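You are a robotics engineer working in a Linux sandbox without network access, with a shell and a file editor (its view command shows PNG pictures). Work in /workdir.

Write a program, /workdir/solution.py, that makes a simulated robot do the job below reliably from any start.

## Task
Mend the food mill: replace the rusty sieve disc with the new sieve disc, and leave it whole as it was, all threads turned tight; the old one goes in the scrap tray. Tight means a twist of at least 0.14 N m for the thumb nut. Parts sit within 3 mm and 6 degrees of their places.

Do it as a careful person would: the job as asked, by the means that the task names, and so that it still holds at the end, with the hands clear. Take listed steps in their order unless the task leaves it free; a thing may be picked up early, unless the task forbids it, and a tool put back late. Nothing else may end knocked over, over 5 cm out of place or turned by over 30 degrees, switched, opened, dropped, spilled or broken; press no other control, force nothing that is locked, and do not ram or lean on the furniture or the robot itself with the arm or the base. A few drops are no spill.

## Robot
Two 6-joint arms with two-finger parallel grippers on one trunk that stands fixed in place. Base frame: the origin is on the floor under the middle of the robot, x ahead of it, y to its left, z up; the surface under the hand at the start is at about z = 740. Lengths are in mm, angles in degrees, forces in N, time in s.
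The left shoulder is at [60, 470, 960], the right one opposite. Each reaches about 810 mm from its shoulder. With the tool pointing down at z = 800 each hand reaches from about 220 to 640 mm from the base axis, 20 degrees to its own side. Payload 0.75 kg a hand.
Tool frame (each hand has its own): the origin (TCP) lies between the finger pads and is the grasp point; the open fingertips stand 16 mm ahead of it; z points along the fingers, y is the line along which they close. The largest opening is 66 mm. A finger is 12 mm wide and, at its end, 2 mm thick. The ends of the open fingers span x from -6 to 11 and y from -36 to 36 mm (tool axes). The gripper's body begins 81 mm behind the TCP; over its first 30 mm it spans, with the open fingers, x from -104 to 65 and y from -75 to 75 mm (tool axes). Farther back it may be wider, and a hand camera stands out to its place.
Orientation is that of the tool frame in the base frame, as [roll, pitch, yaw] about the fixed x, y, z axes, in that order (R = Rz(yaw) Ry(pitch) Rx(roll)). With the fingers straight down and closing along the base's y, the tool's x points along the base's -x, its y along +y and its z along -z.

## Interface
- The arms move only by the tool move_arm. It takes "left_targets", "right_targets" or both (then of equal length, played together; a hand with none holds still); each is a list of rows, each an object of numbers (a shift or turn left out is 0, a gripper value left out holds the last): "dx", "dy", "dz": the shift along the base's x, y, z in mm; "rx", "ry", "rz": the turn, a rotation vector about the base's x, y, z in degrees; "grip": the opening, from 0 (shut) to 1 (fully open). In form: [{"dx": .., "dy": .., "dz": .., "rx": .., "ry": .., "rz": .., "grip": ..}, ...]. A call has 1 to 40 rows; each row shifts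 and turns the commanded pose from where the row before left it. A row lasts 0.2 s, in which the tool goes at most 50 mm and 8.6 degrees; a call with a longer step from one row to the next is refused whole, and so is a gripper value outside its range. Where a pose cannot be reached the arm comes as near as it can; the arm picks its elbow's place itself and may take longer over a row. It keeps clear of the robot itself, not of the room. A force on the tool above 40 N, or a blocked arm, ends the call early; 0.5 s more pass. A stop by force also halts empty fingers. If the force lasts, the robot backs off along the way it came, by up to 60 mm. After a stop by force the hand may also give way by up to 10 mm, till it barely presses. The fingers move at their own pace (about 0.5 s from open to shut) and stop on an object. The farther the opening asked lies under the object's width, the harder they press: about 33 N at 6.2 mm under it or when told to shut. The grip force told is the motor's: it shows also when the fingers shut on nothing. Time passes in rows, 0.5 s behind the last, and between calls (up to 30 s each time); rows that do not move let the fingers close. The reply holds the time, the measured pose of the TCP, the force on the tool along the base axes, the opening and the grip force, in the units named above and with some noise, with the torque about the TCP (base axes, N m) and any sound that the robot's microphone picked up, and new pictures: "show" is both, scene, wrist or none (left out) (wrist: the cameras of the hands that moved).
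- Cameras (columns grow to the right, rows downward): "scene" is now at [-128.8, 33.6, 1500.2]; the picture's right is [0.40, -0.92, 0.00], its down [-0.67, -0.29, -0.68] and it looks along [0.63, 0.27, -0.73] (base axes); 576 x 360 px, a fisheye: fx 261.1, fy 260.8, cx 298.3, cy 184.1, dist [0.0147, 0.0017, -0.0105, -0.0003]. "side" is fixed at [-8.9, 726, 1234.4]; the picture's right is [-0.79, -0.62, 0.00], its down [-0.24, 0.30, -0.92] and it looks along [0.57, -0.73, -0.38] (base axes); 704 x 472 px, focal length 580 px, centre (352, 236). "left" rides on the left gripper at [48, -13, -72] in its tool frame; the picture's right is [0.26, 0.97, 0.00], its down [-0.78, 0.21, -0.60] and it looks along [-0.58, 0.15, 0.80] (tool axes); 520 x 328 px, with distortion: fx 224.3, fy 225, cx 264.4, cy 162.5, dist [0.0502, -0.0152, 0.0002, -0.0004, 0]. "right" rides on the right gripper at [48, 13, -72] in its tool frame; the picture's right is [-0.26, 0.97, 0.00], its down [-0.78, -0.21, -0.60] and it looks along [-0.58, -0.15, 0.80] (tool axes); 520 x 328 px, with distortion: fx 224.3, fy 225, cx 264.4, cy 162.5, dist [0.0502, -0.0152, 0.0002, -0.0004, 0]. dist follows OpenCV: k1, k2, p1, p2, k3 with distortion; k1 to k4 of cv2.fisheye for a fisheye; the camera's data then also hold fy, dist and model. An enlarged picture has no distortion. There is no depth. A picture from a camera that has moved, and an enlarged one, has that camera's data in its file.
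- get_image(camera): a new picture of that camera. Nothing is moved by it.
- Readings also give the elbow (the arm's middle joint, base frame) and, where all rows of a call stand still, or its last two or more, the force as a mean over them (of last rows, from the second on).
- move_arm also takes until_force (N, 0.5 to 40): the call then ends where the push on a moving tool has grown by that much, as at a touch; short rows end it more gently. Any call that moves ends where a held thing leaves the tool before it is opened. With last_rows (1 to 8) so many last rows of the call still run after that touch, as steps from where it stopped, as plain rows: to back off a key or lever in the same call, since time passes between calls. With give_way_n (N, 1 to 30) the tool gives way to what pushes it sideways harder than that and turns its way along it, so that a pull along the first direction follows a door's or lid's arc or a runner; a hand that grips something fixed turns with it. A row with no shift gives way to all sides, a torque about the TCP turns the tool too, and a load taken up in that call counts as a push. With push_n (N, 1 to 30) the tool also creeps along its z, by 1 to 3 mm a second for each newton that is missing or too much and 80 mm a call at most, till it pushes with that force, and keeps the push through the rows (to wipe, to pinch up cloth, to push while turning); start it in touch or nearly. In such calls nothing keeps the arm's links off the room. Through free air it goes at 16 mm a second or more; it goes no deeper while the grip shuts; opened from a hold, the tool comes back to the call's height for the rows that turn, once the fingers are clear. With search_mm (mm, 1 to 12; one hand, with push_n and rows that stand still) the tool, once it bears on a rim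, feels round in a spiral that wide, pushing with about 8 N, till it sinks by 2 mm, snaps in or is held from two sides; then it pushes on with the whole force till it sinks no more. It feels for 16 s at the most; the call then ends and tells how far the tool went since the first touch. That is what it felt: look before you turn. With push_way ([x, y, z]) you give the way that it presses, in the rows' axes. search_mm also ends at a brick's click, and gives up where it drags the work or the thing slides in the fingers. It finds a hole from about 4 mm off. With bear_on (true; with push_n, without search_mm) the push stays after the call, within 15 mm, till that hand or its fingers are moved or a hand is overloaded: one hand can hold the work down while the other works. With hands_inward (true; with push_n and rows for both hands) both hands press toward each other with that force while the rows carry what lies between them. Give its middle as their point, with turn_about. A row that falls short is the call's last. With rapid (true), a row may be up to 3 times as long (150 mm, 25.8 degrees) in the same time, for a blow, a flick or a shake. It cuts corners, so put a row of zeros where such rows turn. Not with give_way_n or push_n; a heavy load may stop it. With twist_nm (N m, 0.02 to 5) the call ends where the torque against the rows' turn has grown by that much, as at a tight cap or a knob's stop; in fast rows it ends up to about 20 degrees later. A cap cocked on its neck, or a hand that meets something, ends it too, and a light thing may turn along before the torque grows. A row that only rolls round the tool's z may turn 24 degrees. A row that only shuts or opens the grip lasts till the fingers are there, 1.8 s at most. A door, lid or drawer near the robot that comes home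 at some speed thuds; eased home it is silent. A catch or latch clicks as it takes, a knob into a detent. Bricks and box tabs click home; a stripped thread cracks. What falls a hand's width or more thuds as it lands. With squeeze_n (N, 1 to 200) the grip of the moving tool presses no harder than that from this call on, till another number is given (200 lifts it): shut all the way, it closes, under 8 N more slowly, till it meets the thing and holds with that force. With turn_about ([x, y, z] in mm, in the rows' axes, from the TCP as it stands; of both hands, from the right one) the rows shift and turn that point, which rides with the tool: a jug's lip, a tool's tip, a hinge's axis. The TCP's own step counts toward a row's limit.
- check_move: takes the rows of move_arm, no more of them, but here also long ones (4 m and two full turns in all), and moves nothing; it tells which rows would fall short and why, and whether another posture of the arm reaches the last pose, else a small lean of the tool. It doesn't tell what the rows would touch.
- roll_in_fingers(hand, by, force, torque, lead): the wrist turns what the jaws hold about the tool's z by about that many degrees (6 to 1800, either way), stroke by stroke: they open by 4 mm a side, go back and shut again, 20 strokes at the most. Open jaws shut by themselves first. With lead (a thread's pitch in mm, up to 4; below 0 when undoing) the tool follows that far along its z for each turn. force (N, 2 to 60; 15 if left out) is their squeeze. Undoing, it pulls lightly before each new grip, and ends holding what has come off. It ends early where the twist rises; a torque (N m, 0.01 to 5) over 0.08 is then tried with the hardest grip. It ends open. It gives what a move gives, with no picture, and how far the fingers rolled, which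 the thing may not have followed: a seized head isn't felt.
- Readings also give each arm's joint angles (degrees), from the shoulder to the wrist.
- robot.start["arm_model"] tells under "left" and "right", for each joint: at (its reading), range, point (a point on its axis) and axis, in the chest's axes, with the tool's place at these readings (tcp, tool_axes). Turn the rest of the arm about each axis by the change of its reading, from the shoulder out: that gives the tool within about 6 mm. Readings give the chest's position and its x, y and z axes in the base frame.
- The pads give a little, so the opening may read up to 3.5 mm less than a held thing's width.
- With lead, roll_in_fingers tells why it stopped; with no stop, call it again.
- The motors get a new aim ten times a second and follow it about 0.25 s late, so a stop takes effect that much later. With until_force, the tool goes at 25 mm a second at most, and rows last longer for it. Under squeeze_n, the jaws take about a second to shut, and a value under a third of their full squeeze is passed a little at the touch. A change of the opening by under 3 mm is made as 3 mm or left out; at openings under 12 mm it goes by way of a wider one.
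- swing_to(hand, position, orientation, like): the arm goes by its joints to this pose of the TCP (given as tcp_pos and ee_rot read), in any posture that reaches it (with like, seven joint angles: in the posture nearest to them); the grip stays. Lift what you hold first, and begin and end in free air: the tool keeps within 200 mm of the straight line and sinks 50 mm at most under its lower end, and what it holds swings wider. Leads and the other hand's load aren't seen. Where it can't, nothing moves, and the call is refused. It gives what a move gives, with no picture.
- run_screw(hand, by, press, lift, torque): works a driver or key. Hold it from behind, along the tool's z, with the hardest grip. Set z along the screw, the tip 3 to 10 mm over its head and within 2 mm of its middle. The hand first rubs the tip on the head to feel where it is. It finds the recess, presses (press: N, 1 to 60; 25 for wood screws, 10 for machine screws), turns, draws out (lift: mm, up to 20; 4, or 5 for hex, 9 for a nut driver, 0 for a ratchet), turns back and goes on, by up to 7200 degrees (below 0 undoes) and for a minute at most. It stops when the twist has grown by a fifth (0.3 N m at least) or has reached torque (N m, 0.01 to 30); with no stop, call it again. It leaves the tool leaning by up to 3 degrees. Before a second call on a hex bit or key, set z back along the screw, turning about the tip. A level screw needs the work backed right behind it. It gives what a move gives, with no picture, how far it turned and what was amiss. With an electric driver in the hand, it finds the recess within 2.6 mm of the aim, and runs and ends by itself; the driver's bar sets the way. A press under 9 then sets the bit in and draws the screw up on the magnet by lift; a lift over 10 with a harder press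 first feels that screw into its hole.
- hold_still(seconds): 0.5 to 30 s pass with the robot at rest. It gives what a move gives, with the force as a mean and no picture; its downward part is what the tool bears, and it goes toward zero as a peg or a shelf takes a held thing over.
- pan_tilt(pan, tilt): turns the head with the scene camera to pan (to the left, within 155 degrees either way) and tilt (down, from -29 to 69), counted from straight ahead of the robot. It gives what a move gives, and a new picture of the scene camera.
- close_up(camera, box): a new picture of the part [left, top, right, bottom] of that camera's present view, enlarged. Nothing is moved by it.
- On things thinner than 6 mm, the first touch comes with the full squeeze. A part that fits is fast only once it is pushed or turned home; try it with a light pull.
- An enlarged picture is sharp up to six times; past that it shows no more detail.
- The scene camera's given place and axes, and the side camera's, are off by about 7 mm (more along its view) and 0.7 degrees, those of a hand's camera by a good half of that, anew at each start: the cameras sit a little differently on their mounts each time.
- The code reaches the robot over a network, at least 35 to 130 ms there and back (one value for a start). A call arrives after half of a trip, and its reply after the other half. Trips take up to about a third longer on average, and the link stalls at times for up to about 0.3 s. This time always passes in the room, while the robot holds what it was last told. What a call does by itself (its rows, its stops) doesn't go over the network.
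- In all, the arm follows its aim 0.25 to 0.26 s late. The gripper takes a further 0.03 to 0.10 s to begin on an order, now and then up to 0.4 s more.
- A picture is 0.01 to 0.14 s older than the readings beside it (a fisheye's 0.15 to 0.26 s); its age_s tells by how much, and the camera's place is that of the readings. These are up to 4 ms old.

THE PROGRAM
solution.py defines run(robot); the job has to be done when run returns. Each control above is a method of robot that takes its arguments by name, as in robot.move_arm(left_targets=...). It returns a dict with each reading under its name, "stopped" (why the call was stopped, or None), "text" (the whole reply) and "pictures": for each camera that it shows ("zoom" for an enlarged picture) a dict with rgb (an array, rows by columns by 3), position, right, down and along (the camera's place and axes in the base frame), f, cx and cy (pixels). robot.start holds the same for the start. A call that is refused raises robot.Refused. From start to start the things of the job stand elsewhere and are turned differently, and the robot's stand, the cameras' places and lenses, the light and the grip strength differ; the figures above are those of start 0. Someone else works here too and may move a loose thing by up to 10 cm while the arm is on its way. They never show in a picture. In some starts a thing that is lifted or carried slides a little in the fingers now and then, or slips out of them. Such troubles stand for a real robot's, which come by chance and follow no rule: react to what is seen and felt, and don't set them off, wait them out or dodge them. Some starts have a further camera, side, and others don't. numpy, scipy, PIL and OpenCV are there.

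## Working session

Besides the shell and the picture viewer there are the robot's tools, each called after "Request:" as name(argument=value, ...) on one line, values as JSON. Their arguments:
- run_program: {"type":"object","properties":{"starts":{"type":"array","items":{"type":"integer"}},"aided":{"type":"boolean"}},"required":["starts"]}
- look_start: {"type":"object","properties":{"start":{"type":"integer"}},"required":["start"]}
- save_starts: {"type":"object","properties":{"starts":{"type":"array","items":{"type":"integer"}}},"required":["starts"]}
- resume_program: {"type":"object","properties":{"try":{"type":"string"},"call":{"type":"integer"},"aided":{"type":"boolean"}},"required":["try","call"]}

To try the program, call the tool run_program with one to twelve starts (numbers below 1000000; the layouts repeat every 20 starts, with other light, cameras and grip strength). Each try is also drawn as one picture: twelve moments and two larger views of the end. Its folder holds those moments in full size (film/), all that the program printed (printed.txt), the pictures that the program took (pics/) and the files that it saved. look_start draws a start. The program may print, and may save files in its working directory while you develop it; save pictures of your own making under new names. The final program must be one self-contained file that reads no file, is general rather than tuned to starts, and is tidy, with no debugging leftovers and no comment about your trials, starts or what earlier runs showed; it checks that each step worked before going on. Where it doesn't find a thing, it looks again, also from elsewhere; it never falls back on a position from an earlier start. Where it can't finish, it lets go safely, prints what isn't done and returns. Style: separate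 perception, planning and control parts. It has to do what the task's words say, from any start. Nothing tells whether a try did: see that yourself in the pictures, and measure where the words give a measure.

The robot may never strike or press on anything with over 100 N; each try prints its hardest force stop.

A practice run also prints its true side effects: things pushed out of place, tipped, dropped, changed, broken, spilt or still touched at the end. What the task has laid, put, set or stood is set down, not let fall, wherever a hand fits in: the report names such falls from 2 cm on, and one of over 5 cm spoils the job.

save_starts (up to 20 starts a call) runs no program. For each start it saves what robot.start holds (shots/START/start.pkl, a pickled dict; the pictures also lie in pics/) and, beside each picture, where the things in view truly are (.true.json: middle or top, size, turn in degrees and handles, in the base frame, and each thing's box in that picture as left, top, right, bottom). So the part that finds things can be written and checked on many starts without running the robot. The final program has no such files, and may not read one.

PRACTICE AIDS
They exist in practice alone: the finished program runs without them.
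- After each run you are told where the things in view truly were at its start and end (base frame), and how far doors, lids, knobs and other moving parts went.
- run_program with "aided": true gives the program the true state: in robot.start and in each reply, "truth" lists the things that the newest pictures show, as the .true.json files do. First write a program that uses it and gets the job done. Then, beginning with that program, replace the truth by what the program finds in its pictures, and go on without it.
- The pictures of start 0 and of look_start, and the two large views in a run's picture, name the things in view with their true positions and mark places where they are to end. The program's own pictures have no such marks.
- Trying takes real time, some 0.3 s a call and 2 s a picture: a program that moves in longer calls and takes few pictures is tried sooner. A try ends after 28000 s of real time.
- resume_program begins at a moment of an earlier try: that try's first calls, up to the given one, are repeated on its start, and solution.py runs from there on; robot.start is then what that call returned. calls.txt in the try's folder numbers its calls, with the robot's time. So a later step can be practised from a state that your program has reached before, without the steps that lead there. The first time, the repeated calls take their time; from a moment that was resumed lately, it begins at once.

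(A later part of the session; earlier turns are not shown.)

```bash
cd /workdir; cat src/c_view.py src/d_fit.py
```

```text
# =============================================================================
# Perception: pictures and the calibration of the arms on the bench's grain
# =============================================================================

class View:
    """A picture with its lens and its pose (x right, y down, z along)."""

    def __init__(self, picture):
        self.rgb = np.asarray(picture["rgb"])
        self.height, self.width = self.rgb.shape[:2]
        self.focal = np.array([picture["f"], picture.get("fy", picture["f"])], float)
        self.centre = np.array([picture["cx"], picture["cy"]], float) - 0.5
        self.model = picture.get("model")
        self.dist = np.asarray(picture.get("dist", np.zeros(5)), float)
        self.pose = self.read_pose = picture_pose(picture)
        self.side = self.q = self.tensor = None
        self.hands = []             # the bodies of the robot that may hide something

    @property
    def eye(self):
        return self.pose[:3, 3]

    def project(self, points):
        """Pixels of points; those far off the line of sight land outside the picture."""
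        local = carry(inverse(self.pose), points)
        depth = local[..., 2]
        ahead = depth > 0.4 * np.linalg.norm(local, axis=-1)
        flat = local[..., :2] / np.where(ahead, depth, 1.0)[..., None]
        r2 = (flat ** 2).sum(-1)
        k = self.dist
        if self.model == "fisheye":
            r = np.sqrt(r2) + 1e-9
            a = np.arctan(r)
            gain = a * (1 + k[0] * a ** 2 + k[1] * a ** 4 + k[2] * a ** 6 + k[3] * a ** 8) / r
            flat = flat * gain[..., None]
        elif k.any():
            x, y = flat[..., 0], flat[..., 1]
            gain = 1 + k[0] * r2 + k[1] * r2 ** 2 + k[4] * r2 ** 3
            flat = np.stack([x * gain + 2 * k[2] * x * y + k[3] * (r2 + 2 * x * x),
                             y * gain + 2 * k[3] * x * y + k[2] * (r2 + 2 * y * y)], -1)
        return np.where(ahead[..., None], flat * self.focal + self.centre, -1e4)

    def inside(self, pixels, margin=0):
        return ((pixels >= margin) & (pixels <= np.array([self.width, self.height]) - 1 - margin)).all(-1)

    def scale(self, points):
        """Pixels per mm at these points."""
        return self.focal[0] / np.maximum((points - self.eye) @ self.pose[:3, 2], 1.0)


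def sample(image, pixels, smooth=True):
    """The image's values at an array of pixels with two leading axes."""
    pixels = pixels.astype(np.float32)
    return cv2.remap(image, pixels[..., 0], pixels[..., 1],
                     cv2.INTER_LINEAR if smooth else cv2.INTER_NEAREST)


def colour_mask(view, colour):
    """The pixels that show bare wood, or that could show a thing of this colour."""
    levels = np.log(cv2.GaussianBlur(view.rgb, (0, 0), 0.8).astype(np.float32) + 4)
    redness, yellowness = levels[..., 0] - levels[..., 1], levels[..., 1] - levels[..., 2]
    dark = levels.max(2) < np.log(50)
    wood = (yellowness > 0.25) & (yellowness > 0.9 * redness) & (redness > 0.05) & ~dark
    return {"wood": wood, "any": ~wood, "steel": ~wood & (redness < 0.4) & ~dark, "red": redness > 0.85,
            "rust": ~wood & (redness > 0.2), "black": ~wood & (levels.max(2) < np.log(120))}[colour]


class Grain:
    """The bench's grain in one view, laid flat on a grid."""

    STEP = 1.5
    XS, YS = np.arange(180, 800, STEP), np.arange(-720, 720, STEP)
    GRID = np.stack([*np.meshgrid(XS, YS), np.full((len(YS), len(XS)), BENCH)], -1)
    HALF = 16

    def __init__(self, view):
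        self.pose = view.pose
        wood = cv2.morphologyEx(colour_mask(view, "wood").astype(np.uint8), cv2.MORPH_CLOSE, np.ones((3, 3)))
        wood = cv2.erode(wood, np.ones((7, 7), np.uint8), borderValue=0)
        pixels = view.project(self.GRID)
        slant = np.linalg.norm(self.GRID - view.eye, axis=-1) / (view.eye[2] - BENCH)
        pixels[np.sqrt(slant) / view.scale(self.GRID) > 3.0] = -99
        self.mask = sample(wood, pixels, smooth=False).astype(np.float32)
        grey = sample(np.log(view.rgb.astype(np.float32).mean(2) + 10), pixels) * self.mask
        fine, coarse = (cv2.GaussianBlur(grey, (0, 0), s) / (cv2.GaussianBlur(self.mask, (0, 0), s) + 1e-6)
                        for s in (0.9, 4))
        self.detail = (fine - coarse) * self.mask
        self.whole = cv2.blur(self.mask, (2 * self.HALF + 1,) * 2) > 0.97

    def matches(self, other, reach):
        """Patches seen in both: their rays in either camera and a 2 x 2 weight."""
        half, rim, rows = self.HALF, self.HALF + reach, []
        both = (self.whole & other.whole)[rim:-rim:22, rim:-rim:22]
        for i, j in np.argwhere(both) * 22 + rim:
            score = cv2.matchTemplate(other.detail[i - rim:i + rim + 1, j - rim:j + rim + 1],
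                                      self.detail[i - half:i + half + 1, j - half:j + half + 1],
                                      cv2.TM_CCOEFF_NORMED)
            _, peak, _, (x, y) = cv2.minMaxLoc(score)
            if peak < 0.6 or min(x, y) < 1 or max(x, y) > 2 * reach - 1:
                continue
            n = score[y - 1:y + 2, x - 1:x + 2]
            skew = (n[0, 2] + n[2, 0] - n[2, 2] - n[0, 0]) / 4
            bend = np.array([[2 * peak - n[1, 2] - n[1, 0], skew], [skew, 2 * peak - n[2, 1] - n[0, 1]]])
            sharpness, ways = np.linalg.eigh(bend)
            if sharpness[0] < 0.005:
                continue
            fine = np.linalg.solve(bend, [(n[1, 2] - n[1, 0]) / 2, (n[2, 1] - n[0, 1]) / 2])
            if np.abs(fine).max() < 1.2:
                shift = np.r_[(np.array([x, y]) - reach + fine) * self.STEP, 0]
                rows.append(np.r_[self.GRID[i, j], self.GRID[i, j] + shift,
                                  (ways * np.sqrt(sharpness / 0.2)).T.ravel()])
        if len(rows) < 8:
            return np.empty((0, 10))
        rows = np.array(rows)
        _, agree = cv2.findHomography(rows[:, 0:2].copy(), rows[:, 3:5].copy(), cv2.RANSAC, 2.0)
        if agree is None or agree.sum() < 8:
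            return np.empty((0, 10))
        rows = rows[agree[:, 0] > 0]
        return np.c_[carry(inverse(self.pose), rows[:, 0:3]), carry(inverse(other.pose), rows[:, 3:6]),
                     rows[:, 6:]]


def match_views(views, reach):
    """Grain matches of each view with those that overlap it most, led by both views' indices."""
    grains = [Grain(view) for view in views]
    cover = np.array([grain.whole[::8, ::8].ravel() for grain in grains], np.float32)
    overlap = cover @ cover.T
    np.fill_diagonal(overlap, 0)
    sides = np.array([view.side for view in views])
    pairs = set()
    for i, view in enumerate(views):
        for group, count in ((sides == view.side, 6), (sides != view.side, 2)):
            best = np.argsort(-overlap[i] * group)[:count]
            pairs |= {(min(i, j), max(i, j)) for j in best if group[j] and overlap[i, j] > 40}
    found = [(pair, grains[pair[0]].matches(grains[pair[1]], reach)) for pair in sorted(pairs)]
    return np.vstack([np.empty((0, 12))] + [np.c_[np.tile(pair, (len(m), 1)), m] for pair, m in found])


def grain_equations(matches, cameras, scale):
    """Normal equations of the grain matches for a shift and turn of each camera, and the gaps."""
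    spots, slopes, heights = [], [], 0
    index = matches[:, :2].astype(int)
    for column, rays in ((0, matches[:, 2:5]), (1, matches[:, 5:8])):
        t = cameras[index[:, column]]
        rays = np.einsum("nij,nj->ni", t[:, :3, :3], rays)
        height = t[:, 2, 3] - BENCH
        rays *= (-height / rays[:, 2])[:, None]
        flatten = np.concatenate([np.tile(np.eye(2), (len(rays), 1, 1)),
                                  -rays[:, :2, None] / rays[:, 2:, None]], 2)
        spots.append(t[:, :2, 3] + rays[:, :2])
        slopes.append(np.concatenate([flatten, -np.radians(flatten @ cross_matrix(rays))], 2))
        heights = heights + height
    weights = matches[:, 8:].reshape(-1, 2, 2) * (600 / heights)[:, None, None]
    gaps = np.einsum("nij,nj->ni", weights, spots[0] - spots[1])
    slopes = weights @ np.concatenate([slopes[0], -slopes[1]], 2)
    trust = 0.3 / (scale ** 2 + (gaps ** 2).sum(1))
    normal, pull = np.zeros((6 * len(cameras),) * 2), np.zeros(6 * len(cameras))
    for pair in np.unique(index, axis=0):
        rows = (index == pair).all(1)
        columns = (6 * pair[:, None] + np.arange(6)).ravel()
        normal[np.ix_(columns, columns)] += np.einsum("n,nij,nik->jk", trust[rows], slopes[rows], slopes[rows])
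        pull[columns] += np.einsum("n,nij,ni->j", trust[rows], slopes[rows], gaps[rows])
    return normal, pull, gaps


def calibrate(chains, views):
    """Fits both arms' errors so that all hand pictures agree about the bench's grain.

    Gives the typical disagreement that is left, in mm.
    """
    sides = list(chains)
    for side in sides:
        chains[side].learn_read_mount([view for view in views if view.side == side])
    spread = np.tile(Chain.SPREAD, (2, 1))
    spread[0, [0, 6, 7]] = 1e-3         # the first arm fixes where the frame lies on the bench
    count = spread.size
    spread = np.r_[spread.ravel(), np.tile([0.15, 0.15, 0.15, 0.04, 0.04, 0.04], len(views))]

    def cameras(x):
        errors = dict(zip(sides, x[:count].reshape(2, -1)))
        return np.array([displaced(chains[v.side].true_camera(v.q, v.read_pose, errors[v.side]), noise)
                         for v, noise in zip(views, x[count:].reshape(-1, 6))])

    x = np.r_[np.concatenate([chains[side].errors for side in sides]), np.zeros(6 * len(views))]
    for reach, scale in ((28, 3.0), (12, 1.0), (4, 0.4)):
        for view, camera in zip(views, cameras(x)):
            view.pose = camera
        matches = match_views(views, reach)
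        if len(matches) < 200:
            return np.inf
        here = cameras(x)
        effects = [np.concatenate([difference(*pair) for pair in zip(here, cameras(x + 0.01 * e))]) / 0.01
                   for e in np.eye(len(x))[:count]]
        effects = np.c_[np.array(effects).T, np.eye(6 * len(views))]
        for _ in range(5):
            normal, pull, gaps = grain_equations(matches, cameras(x), scale)
            x = x - np.linalg.solve(effects.T @ normal @ effects + np.diag(spread ** -2),
                                    effects.T @ pull + x / spread ** 2)
    for side, errors in zip(sides, x[:count].reshape(2, -1)):
        chains[side].errors = errors
    x[count:] = 0
    for view, camera in zip(views, cameras(x)):
        view.pose = camera
    return np.median(np.abs(grain_equations(matches, cameras(x), scale)[2]))


# =============================================================================
# Perception: fitting shapes to the edges in pictures
# =============================================================================

def freedom(shift, yaw=0.0, height=0.0, lean=0.0):
    """The steps (rows of shift and turn) by which a thing may lie off a guess."""
    steps = np.diag([shift, shift, height, lean, lean, yaw]).astype(float)
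    return steps[steps.any(1)]


def slips(part, tool):
    """The steps by which a part may have slid between the pads."""
    x, y, z = tool[:3, :3].T
    turns = np.array([12 * y, 2 * x, 10 * part.pose[:3, 2]])[:3 if part.period else 2]
    swings = np.radians(np.cross(turns, -part.grip * part.pose[:3, 2]))
    return np.vstack([np.c_[[6 * x, y, 6 * z], np.zeros((3, 3))], np.c_[swings, turns]])


def edge_tensor(view):
    """For each pixel, the products of the colour gradients: xx, xy and yy."""
    if view.tensor is None:
        levels = cv2.GaussianBlur(np.log(view.rgb.astype(np.float32) + 20), (0, 0), 0.9)
        levels -= 0.4 * levels.mean(2, keepdims=True)
        x, y = (cv2.Sobel(levels, cv2.CV_32F, *order) / 8 for order in ((1, 0), (0, 1)))
        view.tensor = np.dstack([(x * x).sum(2), (x * y).sum(2), (y * y).sum(2)])
    return view.tensor


def seen_edges(shape, at, view, others):
    """The shape's edge points that a view shows, as Shape.edges gives them, in base axes."""
    points, across, along, lengths = shape.edges(carry(inverse(at), view.eye))
    points, across, along = carry(at, points), across @ at[:3, :3].T, along @ at[:3, :3].T
    seen = view.inside(view.project(points), 2) & (lengths > 0.1)
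    covers = [(other, place, -0.1) for other, place in others] + [(*body, 0.5) for body in view.hands]
    for other, place, margin in covers:
        back = inverse(place)
        seen[seen] = ~other.hides(carry(back, view.eye), carry(back, points[seen]), margin)
    return points[seen], across[seen], along[seen], lengths[seen]


def edge_peaks(view, points, across, along, reach, count):
    """The strongest edges of a picture that run like the model's: their offsets in mm, and strengths."""
    pixels = view.project(points)
    stride, tangent = (10 * (view.project(points + 0.1 * way) - pixels) for way in (across, along))
    tangent = unit(tangent)
    step = 0.7 / np.median(np.linalg.norm(stride, axis=1))
    offsets = np.arange(-int(reach / step) - 3, int(reach / step) + 4) * step
    lines = pixels[:, None] + offsets[:, None] * stride[:, None]
    xx, xy, yy = sum(sample(edge_tensor(view), lines + k * tangent[:, None])
                     for k in (-1.5, 0, 1.5)).transpose(2, 0, 1) / 3
    tx, ty = tangent[:, :1], tangent[:, 1:]
    askew = np.maximum(xx * tx * tx + 2 * xy * tx * ty + yy * ty * ty, 0)
    level = np.sqrt(np.maximum(xx + yy - askew, 0))
    before, here, after = level[:, :-2], level[:, 1:-1], level[:, 2:]
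    clear = np.maximum(level - 1.3 * np.sqrt(askew), 0)[:, 1:-1] * ((here > before) & (here >= after))
    best = np.argsort(-clear, 1)[:, :count]
    places = offsets[1:-1] + step * 0.5 * (after - before) / np.maximum(2 * here - before - after, 1e-9)
    places, clear = (np.take_along_axis(values, best, 1) for values in (places, clear))
    places, clear = (np.pad(values, ((0, 0), (0, count - best.shape[1]))) for values in (places, clear))
    return np.where(clear > 0, places, 0), clear / (clear + 0.025)


class Match:
    """A shape's edges at one pose, with the pictures' edges near each."""

    def __init__(self, shape, at, views, steps, others, reach=None):
        slopes, blur, weights, offsets, strengths = ([] for _ in range(5))
        for view in views:
            points, across, along, lengths = seen_edges(shape, at, view, others)
            if len(points) < 5:
                continue
            slopes.append(np.c_[across, np.radians(np.cross(points - at[:3, 3], across))] @ steps.T)
            far = reach or np.percentile(np.linalg.norm(slopes[-1], axis=1), 90) + 1
            blur.append(np.hypot(0.35, 0.6 / view.scale(points)))
            weights.append(lengths / blur[-1] ** 2)
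            found = edge_peaks(view, points, across, along, far, 4 if reach else 12)
            offsets.append(found[0])
            strengths.append(found[1])
        self.empty = not slopes
        if slopes:
            self.slopes, self.blur, self.weights, self.offsets, self.strengths = (
                np.concatenate(values) for values in (slopes, blur, weights, offsets, strengths))
            self.weights *= 24 / (self.weights @ self.blur ** 2)

    def nearness(self, moves, blur):
        """How well each peak lies on its model edge after these moves, and the gaps."""
        gaps = self.offsets - moves[..., None]
        return self.strengths * np.exp(-0.5 * (gaps / blur[:, None]) ** 2), gaps

    def support(self, amounts):
        """The share of the edges that the pictures confirm."""
        return self.nearness(amounts @ self.slopes.T, self.blur)[0].max(-1) @ self.weights / self.weights.sum()

    def improve(self, amounts, blur, taken=0.0):
        """One step toward the peaks, for rows of amounts of the free steps beyond those taken."""
        nearness, gaps = self.nearness(amounts @ self.slopes.T, np.hypot(self.blur, blur))
        nearness *= self.strengths
        gaps = (nearness ** 2 * gaps).sum(-1) / ((nearness ** 2).sum(-1) + 1e-12)
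        weighed = (nearness.max(-1) * self.weights)[..., None] * self.slopes
        normal = weighed.transpose(0, 2, 1) @ self.slopes + 2 * np.eye(self.slopes.shape[1])
        pull = (weighed * gaps[..., None]).sum(1) - 2 * (amounts + taken)
        return amounts + np.linalg.solve(normal, pull[..., None])[..., 0]

    def guesses(self, count):
        """The most promising amounts of the free steps, from a search over all their range."""
        sizes = np.sqrt(self.weights @ self.slopes ** 2 / self.weights.sum())
        blur = 0.4
        while np.prod(2 * np.round(sizes / blur / 1.5) + 1) > 12000:
            blur *= 1.15
        ranges = [np.linspace(-1, 1, 2 * n + 1) * min(n, 1) for n in np.round(sizes / blur / 1.5).astype(int)]
        grid = np.stack(np.meshgrid(*ranges), -1).reshape(-1, len(sizes))
        half = int(np.abs(self.offsets).max() / blur * 2) + 4
        table = self.nearness(np.arange(-half, half + 1)[:, None] * blur / 2, np.hypot(self.blur, blur))[0].max(-1)
        table = (table - table.mean(0)).astype(np.float32)
        columns = np.arange(len(self.weights))
        scores = np.concatenate([
            table[np.clip(np.rint(part @ self.slopes.T * (2 / blur)).astype(int) + half, 0, 2 * half), columns]
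            @ self.weights for part in np.array_split(grid, len(grid) // 500 + 1)])
        found = grid[np.argsort(-scores)[:40]]
        for share in (1, 1, 0.5, 0.5, 0, 0, 0):
            found = self.improve(found, share * blur)
        chosen = []
        for amounts in found[np.argsort(-self.support(found))]:
            if all(np.linalg.norm((amounts - other) * sizes) > 1.0 for other in chosen):
                chosen.append(amounts)
        return chosen[:count]


def fit(shape, guess, views, steps, others=(), tries=2):
    """The pose near a guess at which a shape fits the pictures best, and its support."""
    match = Match(shape, guess, views, steps, others)
    best = guess, 0.0
    for taken in [] if match.empty else match.guesses(tries):
        at, support = displaced(guess, taken @ steps), 0.0
        for blur in (0.5, 0.0):
            near = Match(shape, at, views, steps, others, reach=2.5)
            if near.empty:
                break
            amounts = np.zeros((1, len(steps)))
            for _ in range(6):
                amounts = near.improve(amounts, blur, taken)
            taken = taken + amounts[0]
            at, support = displaced(at, amounts[0] @ steps), near.support(amounts)[0]
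        if support > best[1]:
            best = at, support
    return best


def scan(thing, view, rests, spots, spacing, count):
    """The poses, of all rests at all spots, at which a thing's outline best frames its colour."""
    blur = 0.4 * spacing * view.scale(spots.mean(0))
    tinted, filled = (cv2.GaussianBlur(colour_mask(view, colour).astype(np.float32), (0, 0), blur)
                      for colour in (thing.colour, "any"))
    mask = (tinted + filled) / 2
    tiles = np.unique(spots[:, :2] // 160, axis=0, return_inverse=True)[1].ravel()
    found = []
    for tile in (spots[tiles == index] for index in range(tiles.max() + 1)):
        middle = tile.mean(0)
        for rest in rests:
            core = carry(rest, (0, 0, 0.45 * thing.height)) + tile[None]
            likely = tile[sample(tinted, view.project(core))[0] > 0.15]
            if not len(likely):
                continue
            at = shifted(rest, middle)
            eye = carry(inverse(at), view.eye)
            points, across, _, lengths = thing.shape.edges(eye)
            outer = ~thing.shape.hides(eye, eye + 2 * (points + 0.7 * spacing * across - eye))
            sums = np.cumsum(lengths * outer)
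            picks = np.searchsorted(sums, (np.arange(48) + 0.5) / 48 * sums[-1])
            inside, outside = (
                sample(mask, view.project(carry(at, points[picks] + way * spacing * across[picks])
                                          + (likely - middle)[:, None])).mean(1) for way in (-0.7, 0.7))
            found.append(((inside - outside).max(), shifted(rest, likely[(inside - outside).argmax()])))
    found.sort(key=lambda entry: -entry[0])
    chosen = []
    for score, at in found:
        if score > max(0.15, 0.5 * found[0][0]) and len(chosen) < count and not any(
                alike(thing, at, other, 3 * spacing, 20) for other in chosen):
            chosen.append(at)
    return chosen


def alike(thing, first, second, shift, angle):
    """Whether two poses of a thing differ by less than this, its symmetry aside."""
    between = inverse(first) @ second
    twist = abs(wrap(yaw_of(between), thing.period)) if thing.period else 0.0
    return np.linalg.norm(between[:3, 3]) < shift and max(lean_of(between), twist) < angle


def nearest_alike(thing, at, former):
    """Of the poses that look like this one, that which is turned least from a former one."""
    twist = yaw_of(inverse(at) @ former)
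    return at @ upright(0, 0, 0, twist - wrap(twist, thing.period) if thing.period else twist)


def grid(low, high, spacing, height=BENCH):
    xs, ys = (np.arange(a, b + 1e-6, spacing) for a, b in zip(low[:2], high[:2]))
    return np.stack(np.meshgrid(xs, ys, [height]), -1).reshape(-1, 3)


def rests_of(thing):
    """The ways in which a thing can lie on the bench, as poses at the origin; upright first."""
    if not thing.seat:
        return [np.eye(4)]
    corners = thing.shape.corners
    hulls = [ConvexHull(solid.corners) for solid in thing.shape.solids]
    centre = np.average([hull.points.mean(0) for hull in hulls], axis=0, weights=[hull.volume for hull in hulls])
    hull, rests = ConvexHull(corners), [np.eye(4)]
    for plane in hull.equations:
        face = corners[np.abs(corners @ plane[:3] + plane[3]) < 0.8]
        rotation = Rotation.align_vectors([-UP], [plane[:3]])[0].as_matrix()
        rim = cv2.convexHull((face @ rotation.T)[:, :2].astype(np.float32))
        stable = cv2.pointPolygonTest(rim, tuple((rotation @ centre)[:2]), True) > -1
        if stable and not any(same_rest(thing, rotation[2], rest[2, :3]) for rest in rests):
            rests.append(pose(-plane[3] * UP, rotation))
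    return rests


def same_rest(thing, first, second):
    """Whether two ways up, in a thing's frame, are about the same but for its symmetry."""
    twist = azimuth_of(first) - azimuth_of(second)
    return first @ turn((0, 0, twist - (wrap(twist, thing.period) if thing.period else 0))) @ second > np.cos(0.3)


class Scene:
    """What is known of the things on the bench."""

    def __init__(self):
        self.bowl = Thing("food mill", bowl_shape(), "any", 360)
        self.tray = Thing("scrap tray", tray_shape(), "steel", 90)
        self.leaflet = Thing("leaflet", leaflet_shape(), "steel", 360)
        self.old = Thing("rusty disc", disc_shape(), "rust", 0, seat=33, grip=20.5, width=20.2)
        self.new = Thing("new disc", disc_shape(), "steel", 0, seat=33, grip=20.5, width=20.2)
        self.paddle = Thing("paddle", paddle_shape(), "steel", 120, seat=37, grip=78, width=18.2, bore=22.7)
        self.bridge = Thing("bridge", bridge_shape(), "any", 180, seat=92, grip=16.5, width=31.9,
                            passes=(125, 103))
        self.crank = Thing("crank", crank_shape(), "red", 360, seat=125, grip=15.5, width=23.6)
        self.nut = Thing("thumb nut", nut_shape(), "black", 0, seat=146, grip=12, width=29.9, rest=6,
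                         passes=(TIP,))
        self.parts = [self.old, self.new, self.paddle, self.bridge, self.crank, self.nut]
        self.things = [self.bowl, self.tray, self.leaflet, *self.parts]

    def placed(self, *left_out):
        return [thing.placed for thing in self.things if thing.pose is not None and thing not in left_out]

    def seat(self, part):
        return self.bowl.pose @ upright(0, 0, part.seat, part.yaw_in_mill)

    def carried_by(self, thing):
        return [part for part in self.parts if part.in_mill and thing is self.bowl]

    def covered(self, thing, points, eye):
        """Which of these points the mill or the leaflet hides from an eye that looks for a thing."""
        hidden = np.zeros(len(points), bool)
        for other in (self.bowl, self.leaflet):
            if other is not thing and other.pose is not None:
                back = inverse(other.pose)
                hidden |= other.shape.hides(carry(back, eye), carry(back, points), 3)
        return hidden

    def put(self, thing, at):
        """Takes a thing to be at a pose; the mill takes its parts along."""
        if thing.pose is not None:
            at = nearest_alike(thing, at, thing.pose)
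        for part in self.carried_by(thing):
            part.pose = at @ inverse(thing.pose) @ part.pose
        thing.pose = at

    def refit(self, thing, views, steps, least=0.33):
        """Fits a thing anew, round its known pose; False if the pictures don't confirm it."""
        at, support = fit(thing.shape, thing.pose, views, steps, self.placed(thing))
        if support >= least:
            self.put(thing, at)
        return support >= least

    def anchor(self, view):
        """Shifts a view so that it sees the mill just where that is known to be."""
        steps = np.c_[3 * view.pose[:3, :2].T, np.zeros((2, 3))]
        at, support = fit(*self.bowl.placed, [view], steps, self.placed(self.bowl), tries=1)
        if support > 0.4:
            view.pose = shifted(view.pose, (self.bowl.pose - at)[:3, 3])

    def off_seat(self, part):
        """A part's shift across the spindle, its height over its seat, its lean and its twist."""
        between = inverse(self.seat(part)) @ part.pose
        twist = wrap(yaw_of(between), part.period) if part.period else 0.0
        return np.linalg.norm(between[:2, 3]), between[2, 3], lean_of(between), twist
```

```bash
cd /workdir; cat src/e_plan.py
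```

```text
# =============================================================================
# Planning: grasps, places, viewpoints and routes
# =============================================================================

PAD = np.array([1.0, 0.0, 10.0])    # where the pads take a hub, in the tool frame
TILT = 26.0                         # the hand leans by this, so that the spindle passes its palm
SPARE = 14.0                        # how much wider than a hub the fingers open
HOVER = 45.0                        # the hand waits this far over a grasp
UPRIGHT = 15.0                      # a part that leans more than this has fallen over
WORKTOP = (238, -600), (680, 600)   # corners of the part of the bench where things may be put


class Space:
    """The room that some bodies leave, over the bench."""

    def __init__(self, bodies):
        self.points = np.vstack([np.empty((0, 3))] + [carry(at, shape.skin) for shape, at in bodies])

    def room(self, bodies, most=20.0, floor=BENCH):
        """The least gap round some further bodies, as far as it matters."""
        least = most
        for shape, at in bodies:
            least = min(least, carry(at, shape.corners)[:, 2].min() - floor)
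            local = carry(inverse(at), self.points)
            local = local[((local > shape.corners.min(0) - most) & (local < shape.corners.max(0) + most)).all(1)]
            if len(local):
                least = min(least, -max(solid.depth(local).max() for solid in shape.solids))
        return least


def ease(chain, *tools):
    """How comfortably an arm reaches all these poses; negative where it doesn't."""
    least = np.inf
    for tool in tools:
        q = chain.posture(tool)
        room = chain.room(q)
        if room < 3:
            return -1.0
        least = min(least, min(room, 25) * (1 - abs(q[3]) / 250 - abs(q[5]) / 600))
    return least


def grasp_of(part, azimuth, tilt, roll=0):
    """The tool's pose in a part's frame, when it holds the hub."""
    height = part.grip if tilt < 90 else part.grip - 3
    return pose((0, 0, height), hand_axes(azimuth, tilt, roll)) @ pose(-PAD)


def standing(part):
    """A part's pose without the little lean that it may have."""
    if lean_of(part.pose) > UPRIGHT:
        return part.pose
    return upright(*carry(part.pose, (0, 0, part.grip)) - part.grip * UP, yaw_of(part.pose))


def alike_poses(part, at):
    """The poses in which a part looks the same as in this one."""
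    return [at @ upright(0, 0, 0, yaw) for yaw in range(0, 360, part.period or 10)]


def lift_for(part):
    """How far over its seat a part is clear of the spindle."""
    return TIP - part.seat + 12


def worth(chain, space, part, at, grasp, lift):
    """How good it is to take or leave a part at a pose with a grasp; negative if it won't do."""
    tool = at @ grasp
    if tool[2, 2] > -0.3:
        return -1.0
    comfort = ease(chain, tool, raised(tool, lift))
    if comfort < 0:
        return -1.0
    hands = [hand_at(raised(tool, height), part.width + SPARE) for height in (0, 20, 45)]
    room = min(space.room(hand, 10, BENCH - 3) for hand in hands)
    own = Space([(part.shape, at)]).room(hands[0], 4, 0)
    return comfort + room + own if room > 2 and own > 0.5 else -1.0


def best_seat(chain, space, scene, part, grasp):
    """The worth of seating a part with a grasp, and the pose for it; rather just as it was than only alike."""
    options = [(worth(chain, space, part, at, grasp, lift_for(part)) * (0.1 if index and part.period else 1), at)
               for index, at in enumerate(alike_poses(part, scene.seat(part)))]
    return max(options, key=lambda option: option[0])


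def grasps_for(chain, space, part, at, lift):
    """The grasps that take an upright part at a pose, with their worth, best first."""
    grasps = [grasp_of(part, azimuth, TILT) for azimuth in range(0, 360, 10)]
    options = [(worth(chain, space, part, at, grasp, lift), grasp) for grasp in grasps]
    return sorted((option for option in options if option[0] > 0), key=lambda option: -option[0])


def grasp_for_seat(chain, space, scene, part, at):
    """The best grasp that takes a part at a pose and also seats it, or None."""
    options = grasps_for(chain, space, part, at, HOVER)
    if part.period:
        options = [(min(value, best_seat(chain, space, scene, part, grasp)[0]), grasp) for value, grasp in options]
    value, grasp = max(options, key=lambda option: option[0], default=(-1, None))
    return grasp if value > 0 else None


def places_for(chain, scene, space, part, grasp, near, rest=np.eye(4)):
    """Poses on the bench at which a held part can be left, those near a point first."""
    spots = grid(*WORKTOP, 20)
    reach = np.linalg.norm((spots - chain.shoulder)[:, :2], axis=1)
    cost = np.linalg.norm((spots - near)[:, :2], axis=1) + 0.8 * np.abs(reach - 420)
    for thing in scene.things:
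        if thing.pose is not None and thing is not part:
            low = carry(thing.pose, thing.shape.skin[::4])
            gaps = np.linalg.norm(spots[:, None, :2] - low[:, :2], axis=2).min(1)
            gaps[np.linalg.norm((spots - thing.pose[:3, 3])[:, :2], axis=1) < 80] = 0
            cost += np.where(gaps < 40, np.inf, 3 * np.maximum(min(part.radius, 55) + 55 - gaps, 0))
    options = [(cost[i] + 0.7 * abs(swerve), i, swerve) for i in np.flatnonzero((reach < 680) & np.isfinite(cost))
               for swerve in (0, 30, -30, 60, -60, 90, -90)]
    facing = azimuth_of((rest @ grasp)[:3, 2])
    for _, i, swerve in sorted(options):
        at = upright(*spots[i], azimuth_of(spots[i] - chain.shoulder) + swerve - facing) @ rest
        outline = carry(at, part.shape.corners)[:, :2]
        if ((outline >= WORKTOP[0]) & (outline <= WORKTOP[1])).all() and (
                space.room([(part.shape, at)], 30, 0) > 18 and worth(chain, space, part, at, grasp, HOVER) > 12):
            yield at


def righting(chain, scene, space, part):
    """A grasp on a fallen part, and a place at which it leaves it upright or more nearly so; or None."""
    grasps = [grasp_of(part, azimuth, tilt, roll) for azimuth in range(0, 360, 10) for roll in (0, 180)
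              for tilt in (TILT, 40, 52, 65, 80, 128, 140)]
    options = [(worth(chain, space, part, part.pose, grasp, HOVER) - 30 * abs((part.pose @ grasp)[2, 1]), grasp)
               for grasp in grasps if abs((part.pose @ grasp)[2, 1]) < 0.4]
    options = sorted((option for option in options if option[0] > 0), key=lambda option: -option[0])
    for rest in sorted(rests_of(part), key=lean_of):
        for _, grasp in options if lean_of(rest) < lean_of(part.pose) - 25 else ():
            for alike_rest in alike_poses(part, rest):
                tool = shifted(alike_rest, BENCH * UP) @ grasp
                if tool[2, 2] < -0.3 and abs(tool[2, 1]) < 0.4 and Space([]).room(hand_at(tool, OPEN)) > 0:
                    at = next(places_for(chain, scene, space, part, grasp, part.pose[:3, 3], alike_rest), None)
                    if at is not None:
                        return grasp, at
                    break


def viewpoints(chain, space, point, distance, elevations):
    """Postures from which an arm's camera sees a point: (comfort, the camera's place, joints)."""
    mount = chain.mount()
    sight = mount[:3, :3] @ unit(np.array([0, -0.25, 1]))
    radial, found = azimuth_of(point - chain.shoulder), []
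    for elevation in elevations:
        for azimuth in radial + np.arange(-105, 106, 15):
            for roll in (0, 35, -35):
                axes = hand_axes(azimuth, 67 - elevation, roll)
                tool = pose(point - axes @ (distance * sight + mount[:3, 3]), axes)
                comfort = ease(chain, tool)
                if comfort > 4 and space.room(hand_at(tool, OPEN), 25) > 20:
                    found.append((comfort - abs(roll) / 10, carry(tool, mount[:3, 3]), chain.posture(tool)))
    return found


def sweep(start, goal):
    """Joint readings along the even way between two postures."""
    count = int((np.abs(goal - start) / (3.5, 3.5, 4, 7, 7, 7.5)).max()) + 1
    return [start + (goal - start) * i / count for i in range(1, count + 1)]


def straight(chain, q, shift):
    """Joint readings from a posture along a straight shift, as far as the arm can."""
    tool, path = chain.true_pose(q), [q]
    count = int(np.ceil(np.linalg.norm(shift) / 20))
    for i in range(1, count + 1):
        q = chain.true_joints(shifted(tool, shift * i / count), q)
        if chain.room(q) < 1:
            break
        path.append(q)
    return path


def route(chain, room, start, goal):
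    """Joint readings that lead to a posture and keep some room (a function of the joints); or None."""
    def clear(path):
        return all(room(q) >= needed for q in path)

    def way_up(q, height):
        for aside in [np.zeros(3)] + [far * heading(azimuth) for far in (40, 80) for azimuth in range(0, 360, 45)]:
            path = straight(chain, q, aside)
            path += straight(chain, path[-1], max(height - chain.true_pose(q)[2, 3], 0) * UP)[1:]
            if clear(path):
                return path

    needed = min(15, room(start) - 1, room(goal) - 1)
    for folded in (False, True):
        for height in (0, 830, 880, 930, 980, 1040, 1100):
            up, down = way_up(start, height), way_up(goal, height)
            if up and down:
                stops = [up[-1], *[np.r_[q[0], 5, 70, 0, 85, q[5]] for q in (start, goal) if folded], down[-1]]
                across = [q for a, b in zip(stops, stops[1:]) for q in sweep(a, b)]
                if clear(across):
                    return up[1:] + across + down[::-1][1:]


def stroke_range(chain, nut):
    """How an arm can best turn the nut: the hand's tilt, and its azimuths as a run of tens."""
    for tilt in (0, 8, 16, 24):
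        runs, last = [[]], None
        for azimuth in range(-360, 361, 10):
            tool = stroke_pose(nut, azimuth, tilt)
            q = chain.posture(raised(tool, 12))
            fine = chain.room(q) > 3 and chain.room(chain.posture(tool)) > 3
            if not fine or (last is not None and np.abs(q - last).max() > 25):
                runs.append([])
            if fine:
                runs[-1].append(azimuth)
            last = q if fine else None
        run = max(runs, key=len)
        if len(run) >= 9:
            spare = max(len(run) - 31, 0) // 2
            return tilt, run[spare:len(run) - spare]
    return None, []


def stroke_pose(nut, azimuth, tilt):
    """The tool's pose for turning the nut."""
    return pose(nut[:3, 3] + (9.5 + tilt / 10) * UP, hand_axes(azimuth, tilt)) @ pose((0, 0, -PAD[2]))


def resting_posture(chain):
    """Where an arm waits, out of the way and out of the head's sight."""
    return chain.posture(pose((300, 430 * np.sign(chain.shoulder[1]), 1050), hand_axes(0, 0)))


def calibration_postures(chain, space):
    """Postures that show the bench from many sides, with each joint at many angles."""
    side = np.sign(chain.shoulder[1])
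    for x, y, z, azimuth, tilt, roll in [
            (330, 380, 1000, 40, 0, 0), (400, 430, 930, -20, 20, -70), (300, 330, 920, 100, 22, 110),
            (430, 300, 1040, 40, 25, 130), (380, 200, 1000, 80, 25, 100), (300, 160, 1060, -60, 15, -10),
            (400, 80, 1010, 60, 15, 0), (330, 30, 1000, 40, 25, -130), (420, 150, 1060, -10, 25, -160),
            (400, 280, 950, -60, 28, -130), (440, 380, 960, 40, 25, 140), (290, 250, 1080, 210, 20, -170)]:
        tools = [pose((x, side * y, z + more), hand_axes(-side * azimuth, tilt, -side * roll)) for more in (0, 40)]
        for tool in tools:
            if chain.room(chain.posture(tool)) > 3 and space.room(hand_at(tool, OPEN), 40) > 35:
                yield chain.posture(tool)
                break
```

```bash
cd /workdir; cat src/f_arm.py src/g_team.py
```

```text
# =============================================================================
# Control: the arms
# =============================================================================

class Arm:
    """Drives one arm to true poses, making up for the sag and friction of its joints."""

    SAG = np.array([0, 1.45, 0.5, 2.5, 2.5, 0])                 # for a lever of 500 mm
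    FRICTION = np.array([0.14, 0.2, 0.37, 0.1, 0.22, 0.18])     # how far a joint trails its aim
    LOADED_FRICTION = np.array([0, 1.0, 0, 0, 0, 0])            # more for a lever of 500 mm
    LEARNING = np.array([0.2, 0.4, 0.2, 0.2, 0.2, 0.2])
    GIVE = np.array([0.35, 0.3, 0.3, 1.0, 1.0, 0])              # for a torque of 1 N m
    NOISE = np.array([0.02, 0.03, 0.04, 0.08, 0.08, 0.1])       # errors not worth a move

    def __init__(self, robot, side):
        self.robot, self.side = robot, side
        self.chain = Chain(robot.start, side)
        self.load = self.grasp = None       # the part that it holds, and the tool's pose on it
        self.take(robot.start)
        self.aim = self.q.copy()            # the joints of the commanded pose
        self.aim_known = False
        self.bias = np.zeros(6)             # added to the aim while the hand presses
        self.trim = np.zeros(6)             # the sag that the model leaves unexplained
        self.focus = np.zeros(3)            # the point, in the tool frame, that has to be exact

    def take(self, reply):
        """Takes the readings from a reply."""
        side = self.side
        self.reply = reply
        self.opening = reply[side + "_width"]
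        self.force = np.array(reply[side + "_force"])
        self.torque = np.array(reply[side + "_wrist_torque"])
        read = pose(reply[side + "_tcp_pos"],
                    Rotation.from_euler("xyz", reply[side + "_ee_rot"], degrees=True).as_matrix())
        self.q = self.chain.fused(np.array(reply[side + "_joint angles"])[Chain.JOINTS], read)
        if self.load:
            self.load.pose = self.tool @ inverse(self.grasp)
        return reply

    @property
    def tool(self):
        return self.chain.true_pose(self.q)

    @property
    def camera(self):
        return self.tool @ self.chain.mount()

    def bodies(self, tool):
        """The shapes and poses of the hand and its load, were the tool at this pose."""
        return hand_at(tool, self.opening) + ([(self.load.shape, tool @ inverse(self.grasp))] if self.load else [])

    def spine(self, q):
        """Points from the elbow to the fingers."""
        tool, points, _ = self.chain.forward(q)
        wrist = carry(tool, (0, 0, -200))
        return np.vstack([np.linspace(points[2], wrist, 8), np.linspace(wrist, tool[:3, 3], 6)])

    def swing(self, q):
        """Lets the robot go to a posture, which makes its commanded pose known."""
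        read = self.chain.read_pose(q)
        angles = Rotation.from_matrix(read[:3, :3]).as_euler("xyz", degrees=True)
        self.take(self.robot.swing_to(hand=self.side, position=read[:3, 3].tolist(),
                                      orientation=angles.tolist(), like=np.insert(q, 2, 0).tolist()))
        self.aim, self.aim_known = q.copy(), True

    def send(self, rows, **options):
        """Plays rows; False if the robot stopped them and set its aim where it stood."""
        for first in range(0, len(rows), 40):
            self.take(self.robot.move_arm(**{self.side + "_targets": rows[first:first + 40]}, **options))
            if self.reply["stopped"]:
                self.aim, self.aim_known = self.aim_for(self.q), False
            if self.load and (self.opening < self.load.width - 5 or "left the tool" in str(self.reply["stopped"])):
                part, self.load = self.load, None
                raise Dropped(part)
            if self.reply["stopped"]:
                return False
        return True

    def rows_to(self, aim):
        """Rows that bring the commanded pose to these joints."""
        step = difference(self.chain.read_pose(self.aim), self.chain.read_pose(aim))
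        rolls = np.abs(aim - self.aim)[:5].max() < 0.01
        count = int(max(np.linalg.norm(step[:3]) / 48, np.linalg.norm(step[3:]) / (23.5 if rolls else 8.4))) + 1
        self.aim = aim
        return [dict(zip(("dx", "dy", "dz", "rx", "ry", "rz"), map(float, step / count)))] * count

    def aim_for(self, q, way=0.0):
        """The aim that brings the joints to q from the given ways, or rests them there."""
        tool, points, axes = self.chain.forward(q)
        lever = -np.cross(axes, carry(tool, (0, 0, -120)) - points)[:, 2] / 500
        lead = way * (self.FRICTION + self.LOADED_FRICTION * np.abs(lever))
        return q - self.SAG * lever - self.trim + self.bias + lead

    def follow(self, path, free=True, **options):
        """Moves through a list of joint readings; False if the robot stopped on the way."""
        if free and not self.aim_known:
            self.swing(self.aim_for(self.q))
        rows, last = [], self.q
        for q in path:
            way = np.clip((q - last) * len(path) / self.NOISE, -1, 1).astype(int)
            if not rows and len(path) > 1:
                rows += self.rows_to(self.aim_for(last, way))
            rows += self.rows_to(self.aim_for(q, way))
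            last = q
        rows += [{}] * 3 + self.rows_to(self.aim_for(last))
        if not self.send(rows, **options):
            return False
        if free:
            self.trim += self.LEARNING * np.abs(way) * np.clip(self.q - last, -0.8, 0.8)
        return True

    def line(self, target, step):
        """Joint readings along the straight way to a true pose."""
        start, path, q = self.tool, [], self.q
        way = difference(start, target)
        count = int(max(np.linalg.norm(way[:3]) / step, np.linalg.norm(way[3:]) / min(7, step / 2))) + 1
        for i in range(1, count + 1):
            q = self.chain.true_joints(displaced(start, way * i / count), q)
            if q is None:
                raise Trouble(f"the {self.side} arm can't reach its goal")
            path.append(q)
        return path

    def error(self, target):
        """Shift of the focus and turn of the tool that are left to a true pose."""
        focus = pose(self.focus)
        return difference(self.tool @ focus, target @ focus)

    def correction(self, target, allowed):
        """Joint readings for a pose nearby. The shoulder, which sticks most, moves only if it has to."""
        tool, jacobian = self.chain.jacobian(self.q)
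        jacobian[:3] += np.radians(np.cross(jacobian[3:].T, tool[:3, :3] @ self.focus)).T
        jacobian, error = jacobian / allowed[:, None], self.error(target) / allowed
        for used in ([1, 0, 1, 1, 1, 1], [1] * 6):
            terms = jacobian * used
            step = np.linalg.solve(terms.T @ terms + 0.1 * np.eye(6), terms.T @ error)
            if np.linalg.norm(error - terms @ step) < 0.7:
                break
        return self.q + step * 3 / max(np.abs(step).max(), 3)

    def settle(self, target, across=0.6, height=1.5, angle=0.7, tries=6):
        """Corrects the pose until it is on the target; gives the error in parts of what is allowed."""
        allowed = np.array([across, across, height, angle, angle, angle])
        for attempt in range(tries + 1):
            left = max(np.linalg.norm(part) for part in np.split(self.error(target) / allowed, [2, 3]))
            if left < 1 or attempt == tries:
                break
            self.follow([self.correction(target, allowed)])
        return left

    def slide(self, target, step=25.0, **within):
        """Goes straight to a true pose."""
        self.follow(self.line(target, step))
        return self.settle(target, **within)

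    def lower(self, target, past=8.0, step=7.0):
        """Goes down to a pose, and past it, until something bears; gives the height that is left."""
        above = -self.error(target)[2]
        while True:
            height = max(above - step, -past)
            self.follow(self.line(raised(target, height), step + 5), free=False)
            before, above = above, -self.error(target)[2]
            if before - above < 1.0 or (height == -past and above < 3 - past):
                break
        self.relax()
        return above

    def relax(self):
        self.bias = np.zeros(6)
        self.send(self.rows_to(self.aim_for(self.q)))

    def press(self, force):
        """Bears straight down on what it holds, until the bias is taken away."""
        newton = -self.GIVE * np.degrees(self.chain.jacobian(self.q)[1][2]) / 1000
        asked = force
        for _ in range(4):
            self.bias = asked * newton
            self.send(self.rows_to(self.aim_for(self.q)) + [{}] * 2)
            if self.force[2] > force - 2:
                break
            asked += min(force - self.force[2], 0.4 * force)

    def grip(self, opening, squeeze=200):
        self.send([{"grip": float(np.clip(opening / OPEN, 0, 1))}], squeeze_n=squeeze)
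        return self.opening

    def look(self, points=None, margin=0.0):
        """A picture from the hand's camera, enlarged round the points if there are any."""
        if points is None:
            reply = self.robot.get_image(camera=self.side)
            view = View(reply["pictures"][self.side])
        else:
            lens = View(self.robot.start["pictures"][self.side])
            lens.pose = self.camera
            reply = self.robot.close_up(camera=self.side, box=box_round(lens, points, margin))
            view = View(reply["pictures"]["zoom"])
        view.side, view.q = self.side, self.q
        view.pose = self.chain.true_camera(self.q, view.read_pose)
        view.hands = hand_at(view.pose @ inverse(self.chain.mount()), self.opening)[:2]
        return view


def box_round(lens, points, margin):
    """The part of a camera's view that holds the points, with a margin in mm."""
    points = np.asarray(points, float).reshape(-1, 3)
    pixels = lens.project(points) + 0.5
    seen = pixels[:, 0] > -5e3
    size = np.array([lens.width, lens.height], float)
    if not seen.any():
        return [0.0, 0.0, *size.tolist()]
    rim = margin * lens.scale(points[seen]).max()
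    low = np.clip(pixels[seen].min(0) - rim, 0, size)
    high = np.clip(pixels[seen].max(0) + rim, 0, size)
    half = np.maximum((high - low) / 2, size / 12)
    middle = np.clip((low + high) / 2, half, size - half)
    return np.r_[middle - half, middle + half].round(1).tolist()


class Team:
    """Both arms, and their ways round the things and round each other."""

    def __init__(self, robot, scene):
        self.scene = scene
        self.arms = [Arm(robot, "right"), Arm(robot, "left")]

    def other(self, arm):
        return self.arms[arm is self.arms[0]]

    def nearest_first(self, point):
        """Both arms, an empty one before a laden one."""
        return sorted(self.arms, key=lambda arm: (bool(arm.load), np.linalg.norm(arm.chain.shoulder - point)))

    def things(self, *left_out):
        """The room that the things on the bench leave."""
        return Space(self.scene.placed(*left_out, *(arm.load for arm in self.arms)))

    def gap(self, arm, q):
        """The room between an arm in a posture and the other one."""
        other = self.other(arm)
        return np.linalg.norm(arm.spine(q)[:, None] - other.spine(other.q), axis=2).min() - 155

    def way(self, arm, q):
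        """A route to a posture, past the things and the other arm; or None."""
        other = self.other(arm)
        space = Space(self.scene.placed(arm.load, other.load) + other.bodies(other.tool))

        def room(joints):
            return min(space.room(arm.bodies(arm.chain.true_pose(joints)), 16), self.gap(arm, joints))
        return route(arm.chain, room, arm.q, q) if self.gap(arm, q) > 15 else None

    def travel(self, arm, q):
        """Brings an arm to a posture; the other one makes way if it has to."""
        if q is None:
            raise Trouble(f"the {arm.side} arm can't reach its goal")
        path = self.way(arm, q)
        if not path:
            self.retire(self.other(arm))
            path = self.way(arm, q)
        self.go(arm, path)

    def go(self, arm, path):
        if not path:
            raise Trouble(f"there is no clear way for the {arm.side} arm")
        if not arm.follow(path):
            raise Trouble(f"the {arm.side} arm was stopped on its way")

    def retire(self, arm):
        if np.abs(arm.q - resting_posture(arm.chain)).max() > 3:
            self.go(arm, self.way(arm, resting_posture(arm.chain)))

    def rest(self):
        for arm in sorted(self.arms, key=lambda arm: -arm.tool[2, 3]):
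            self.retire(arm)
```

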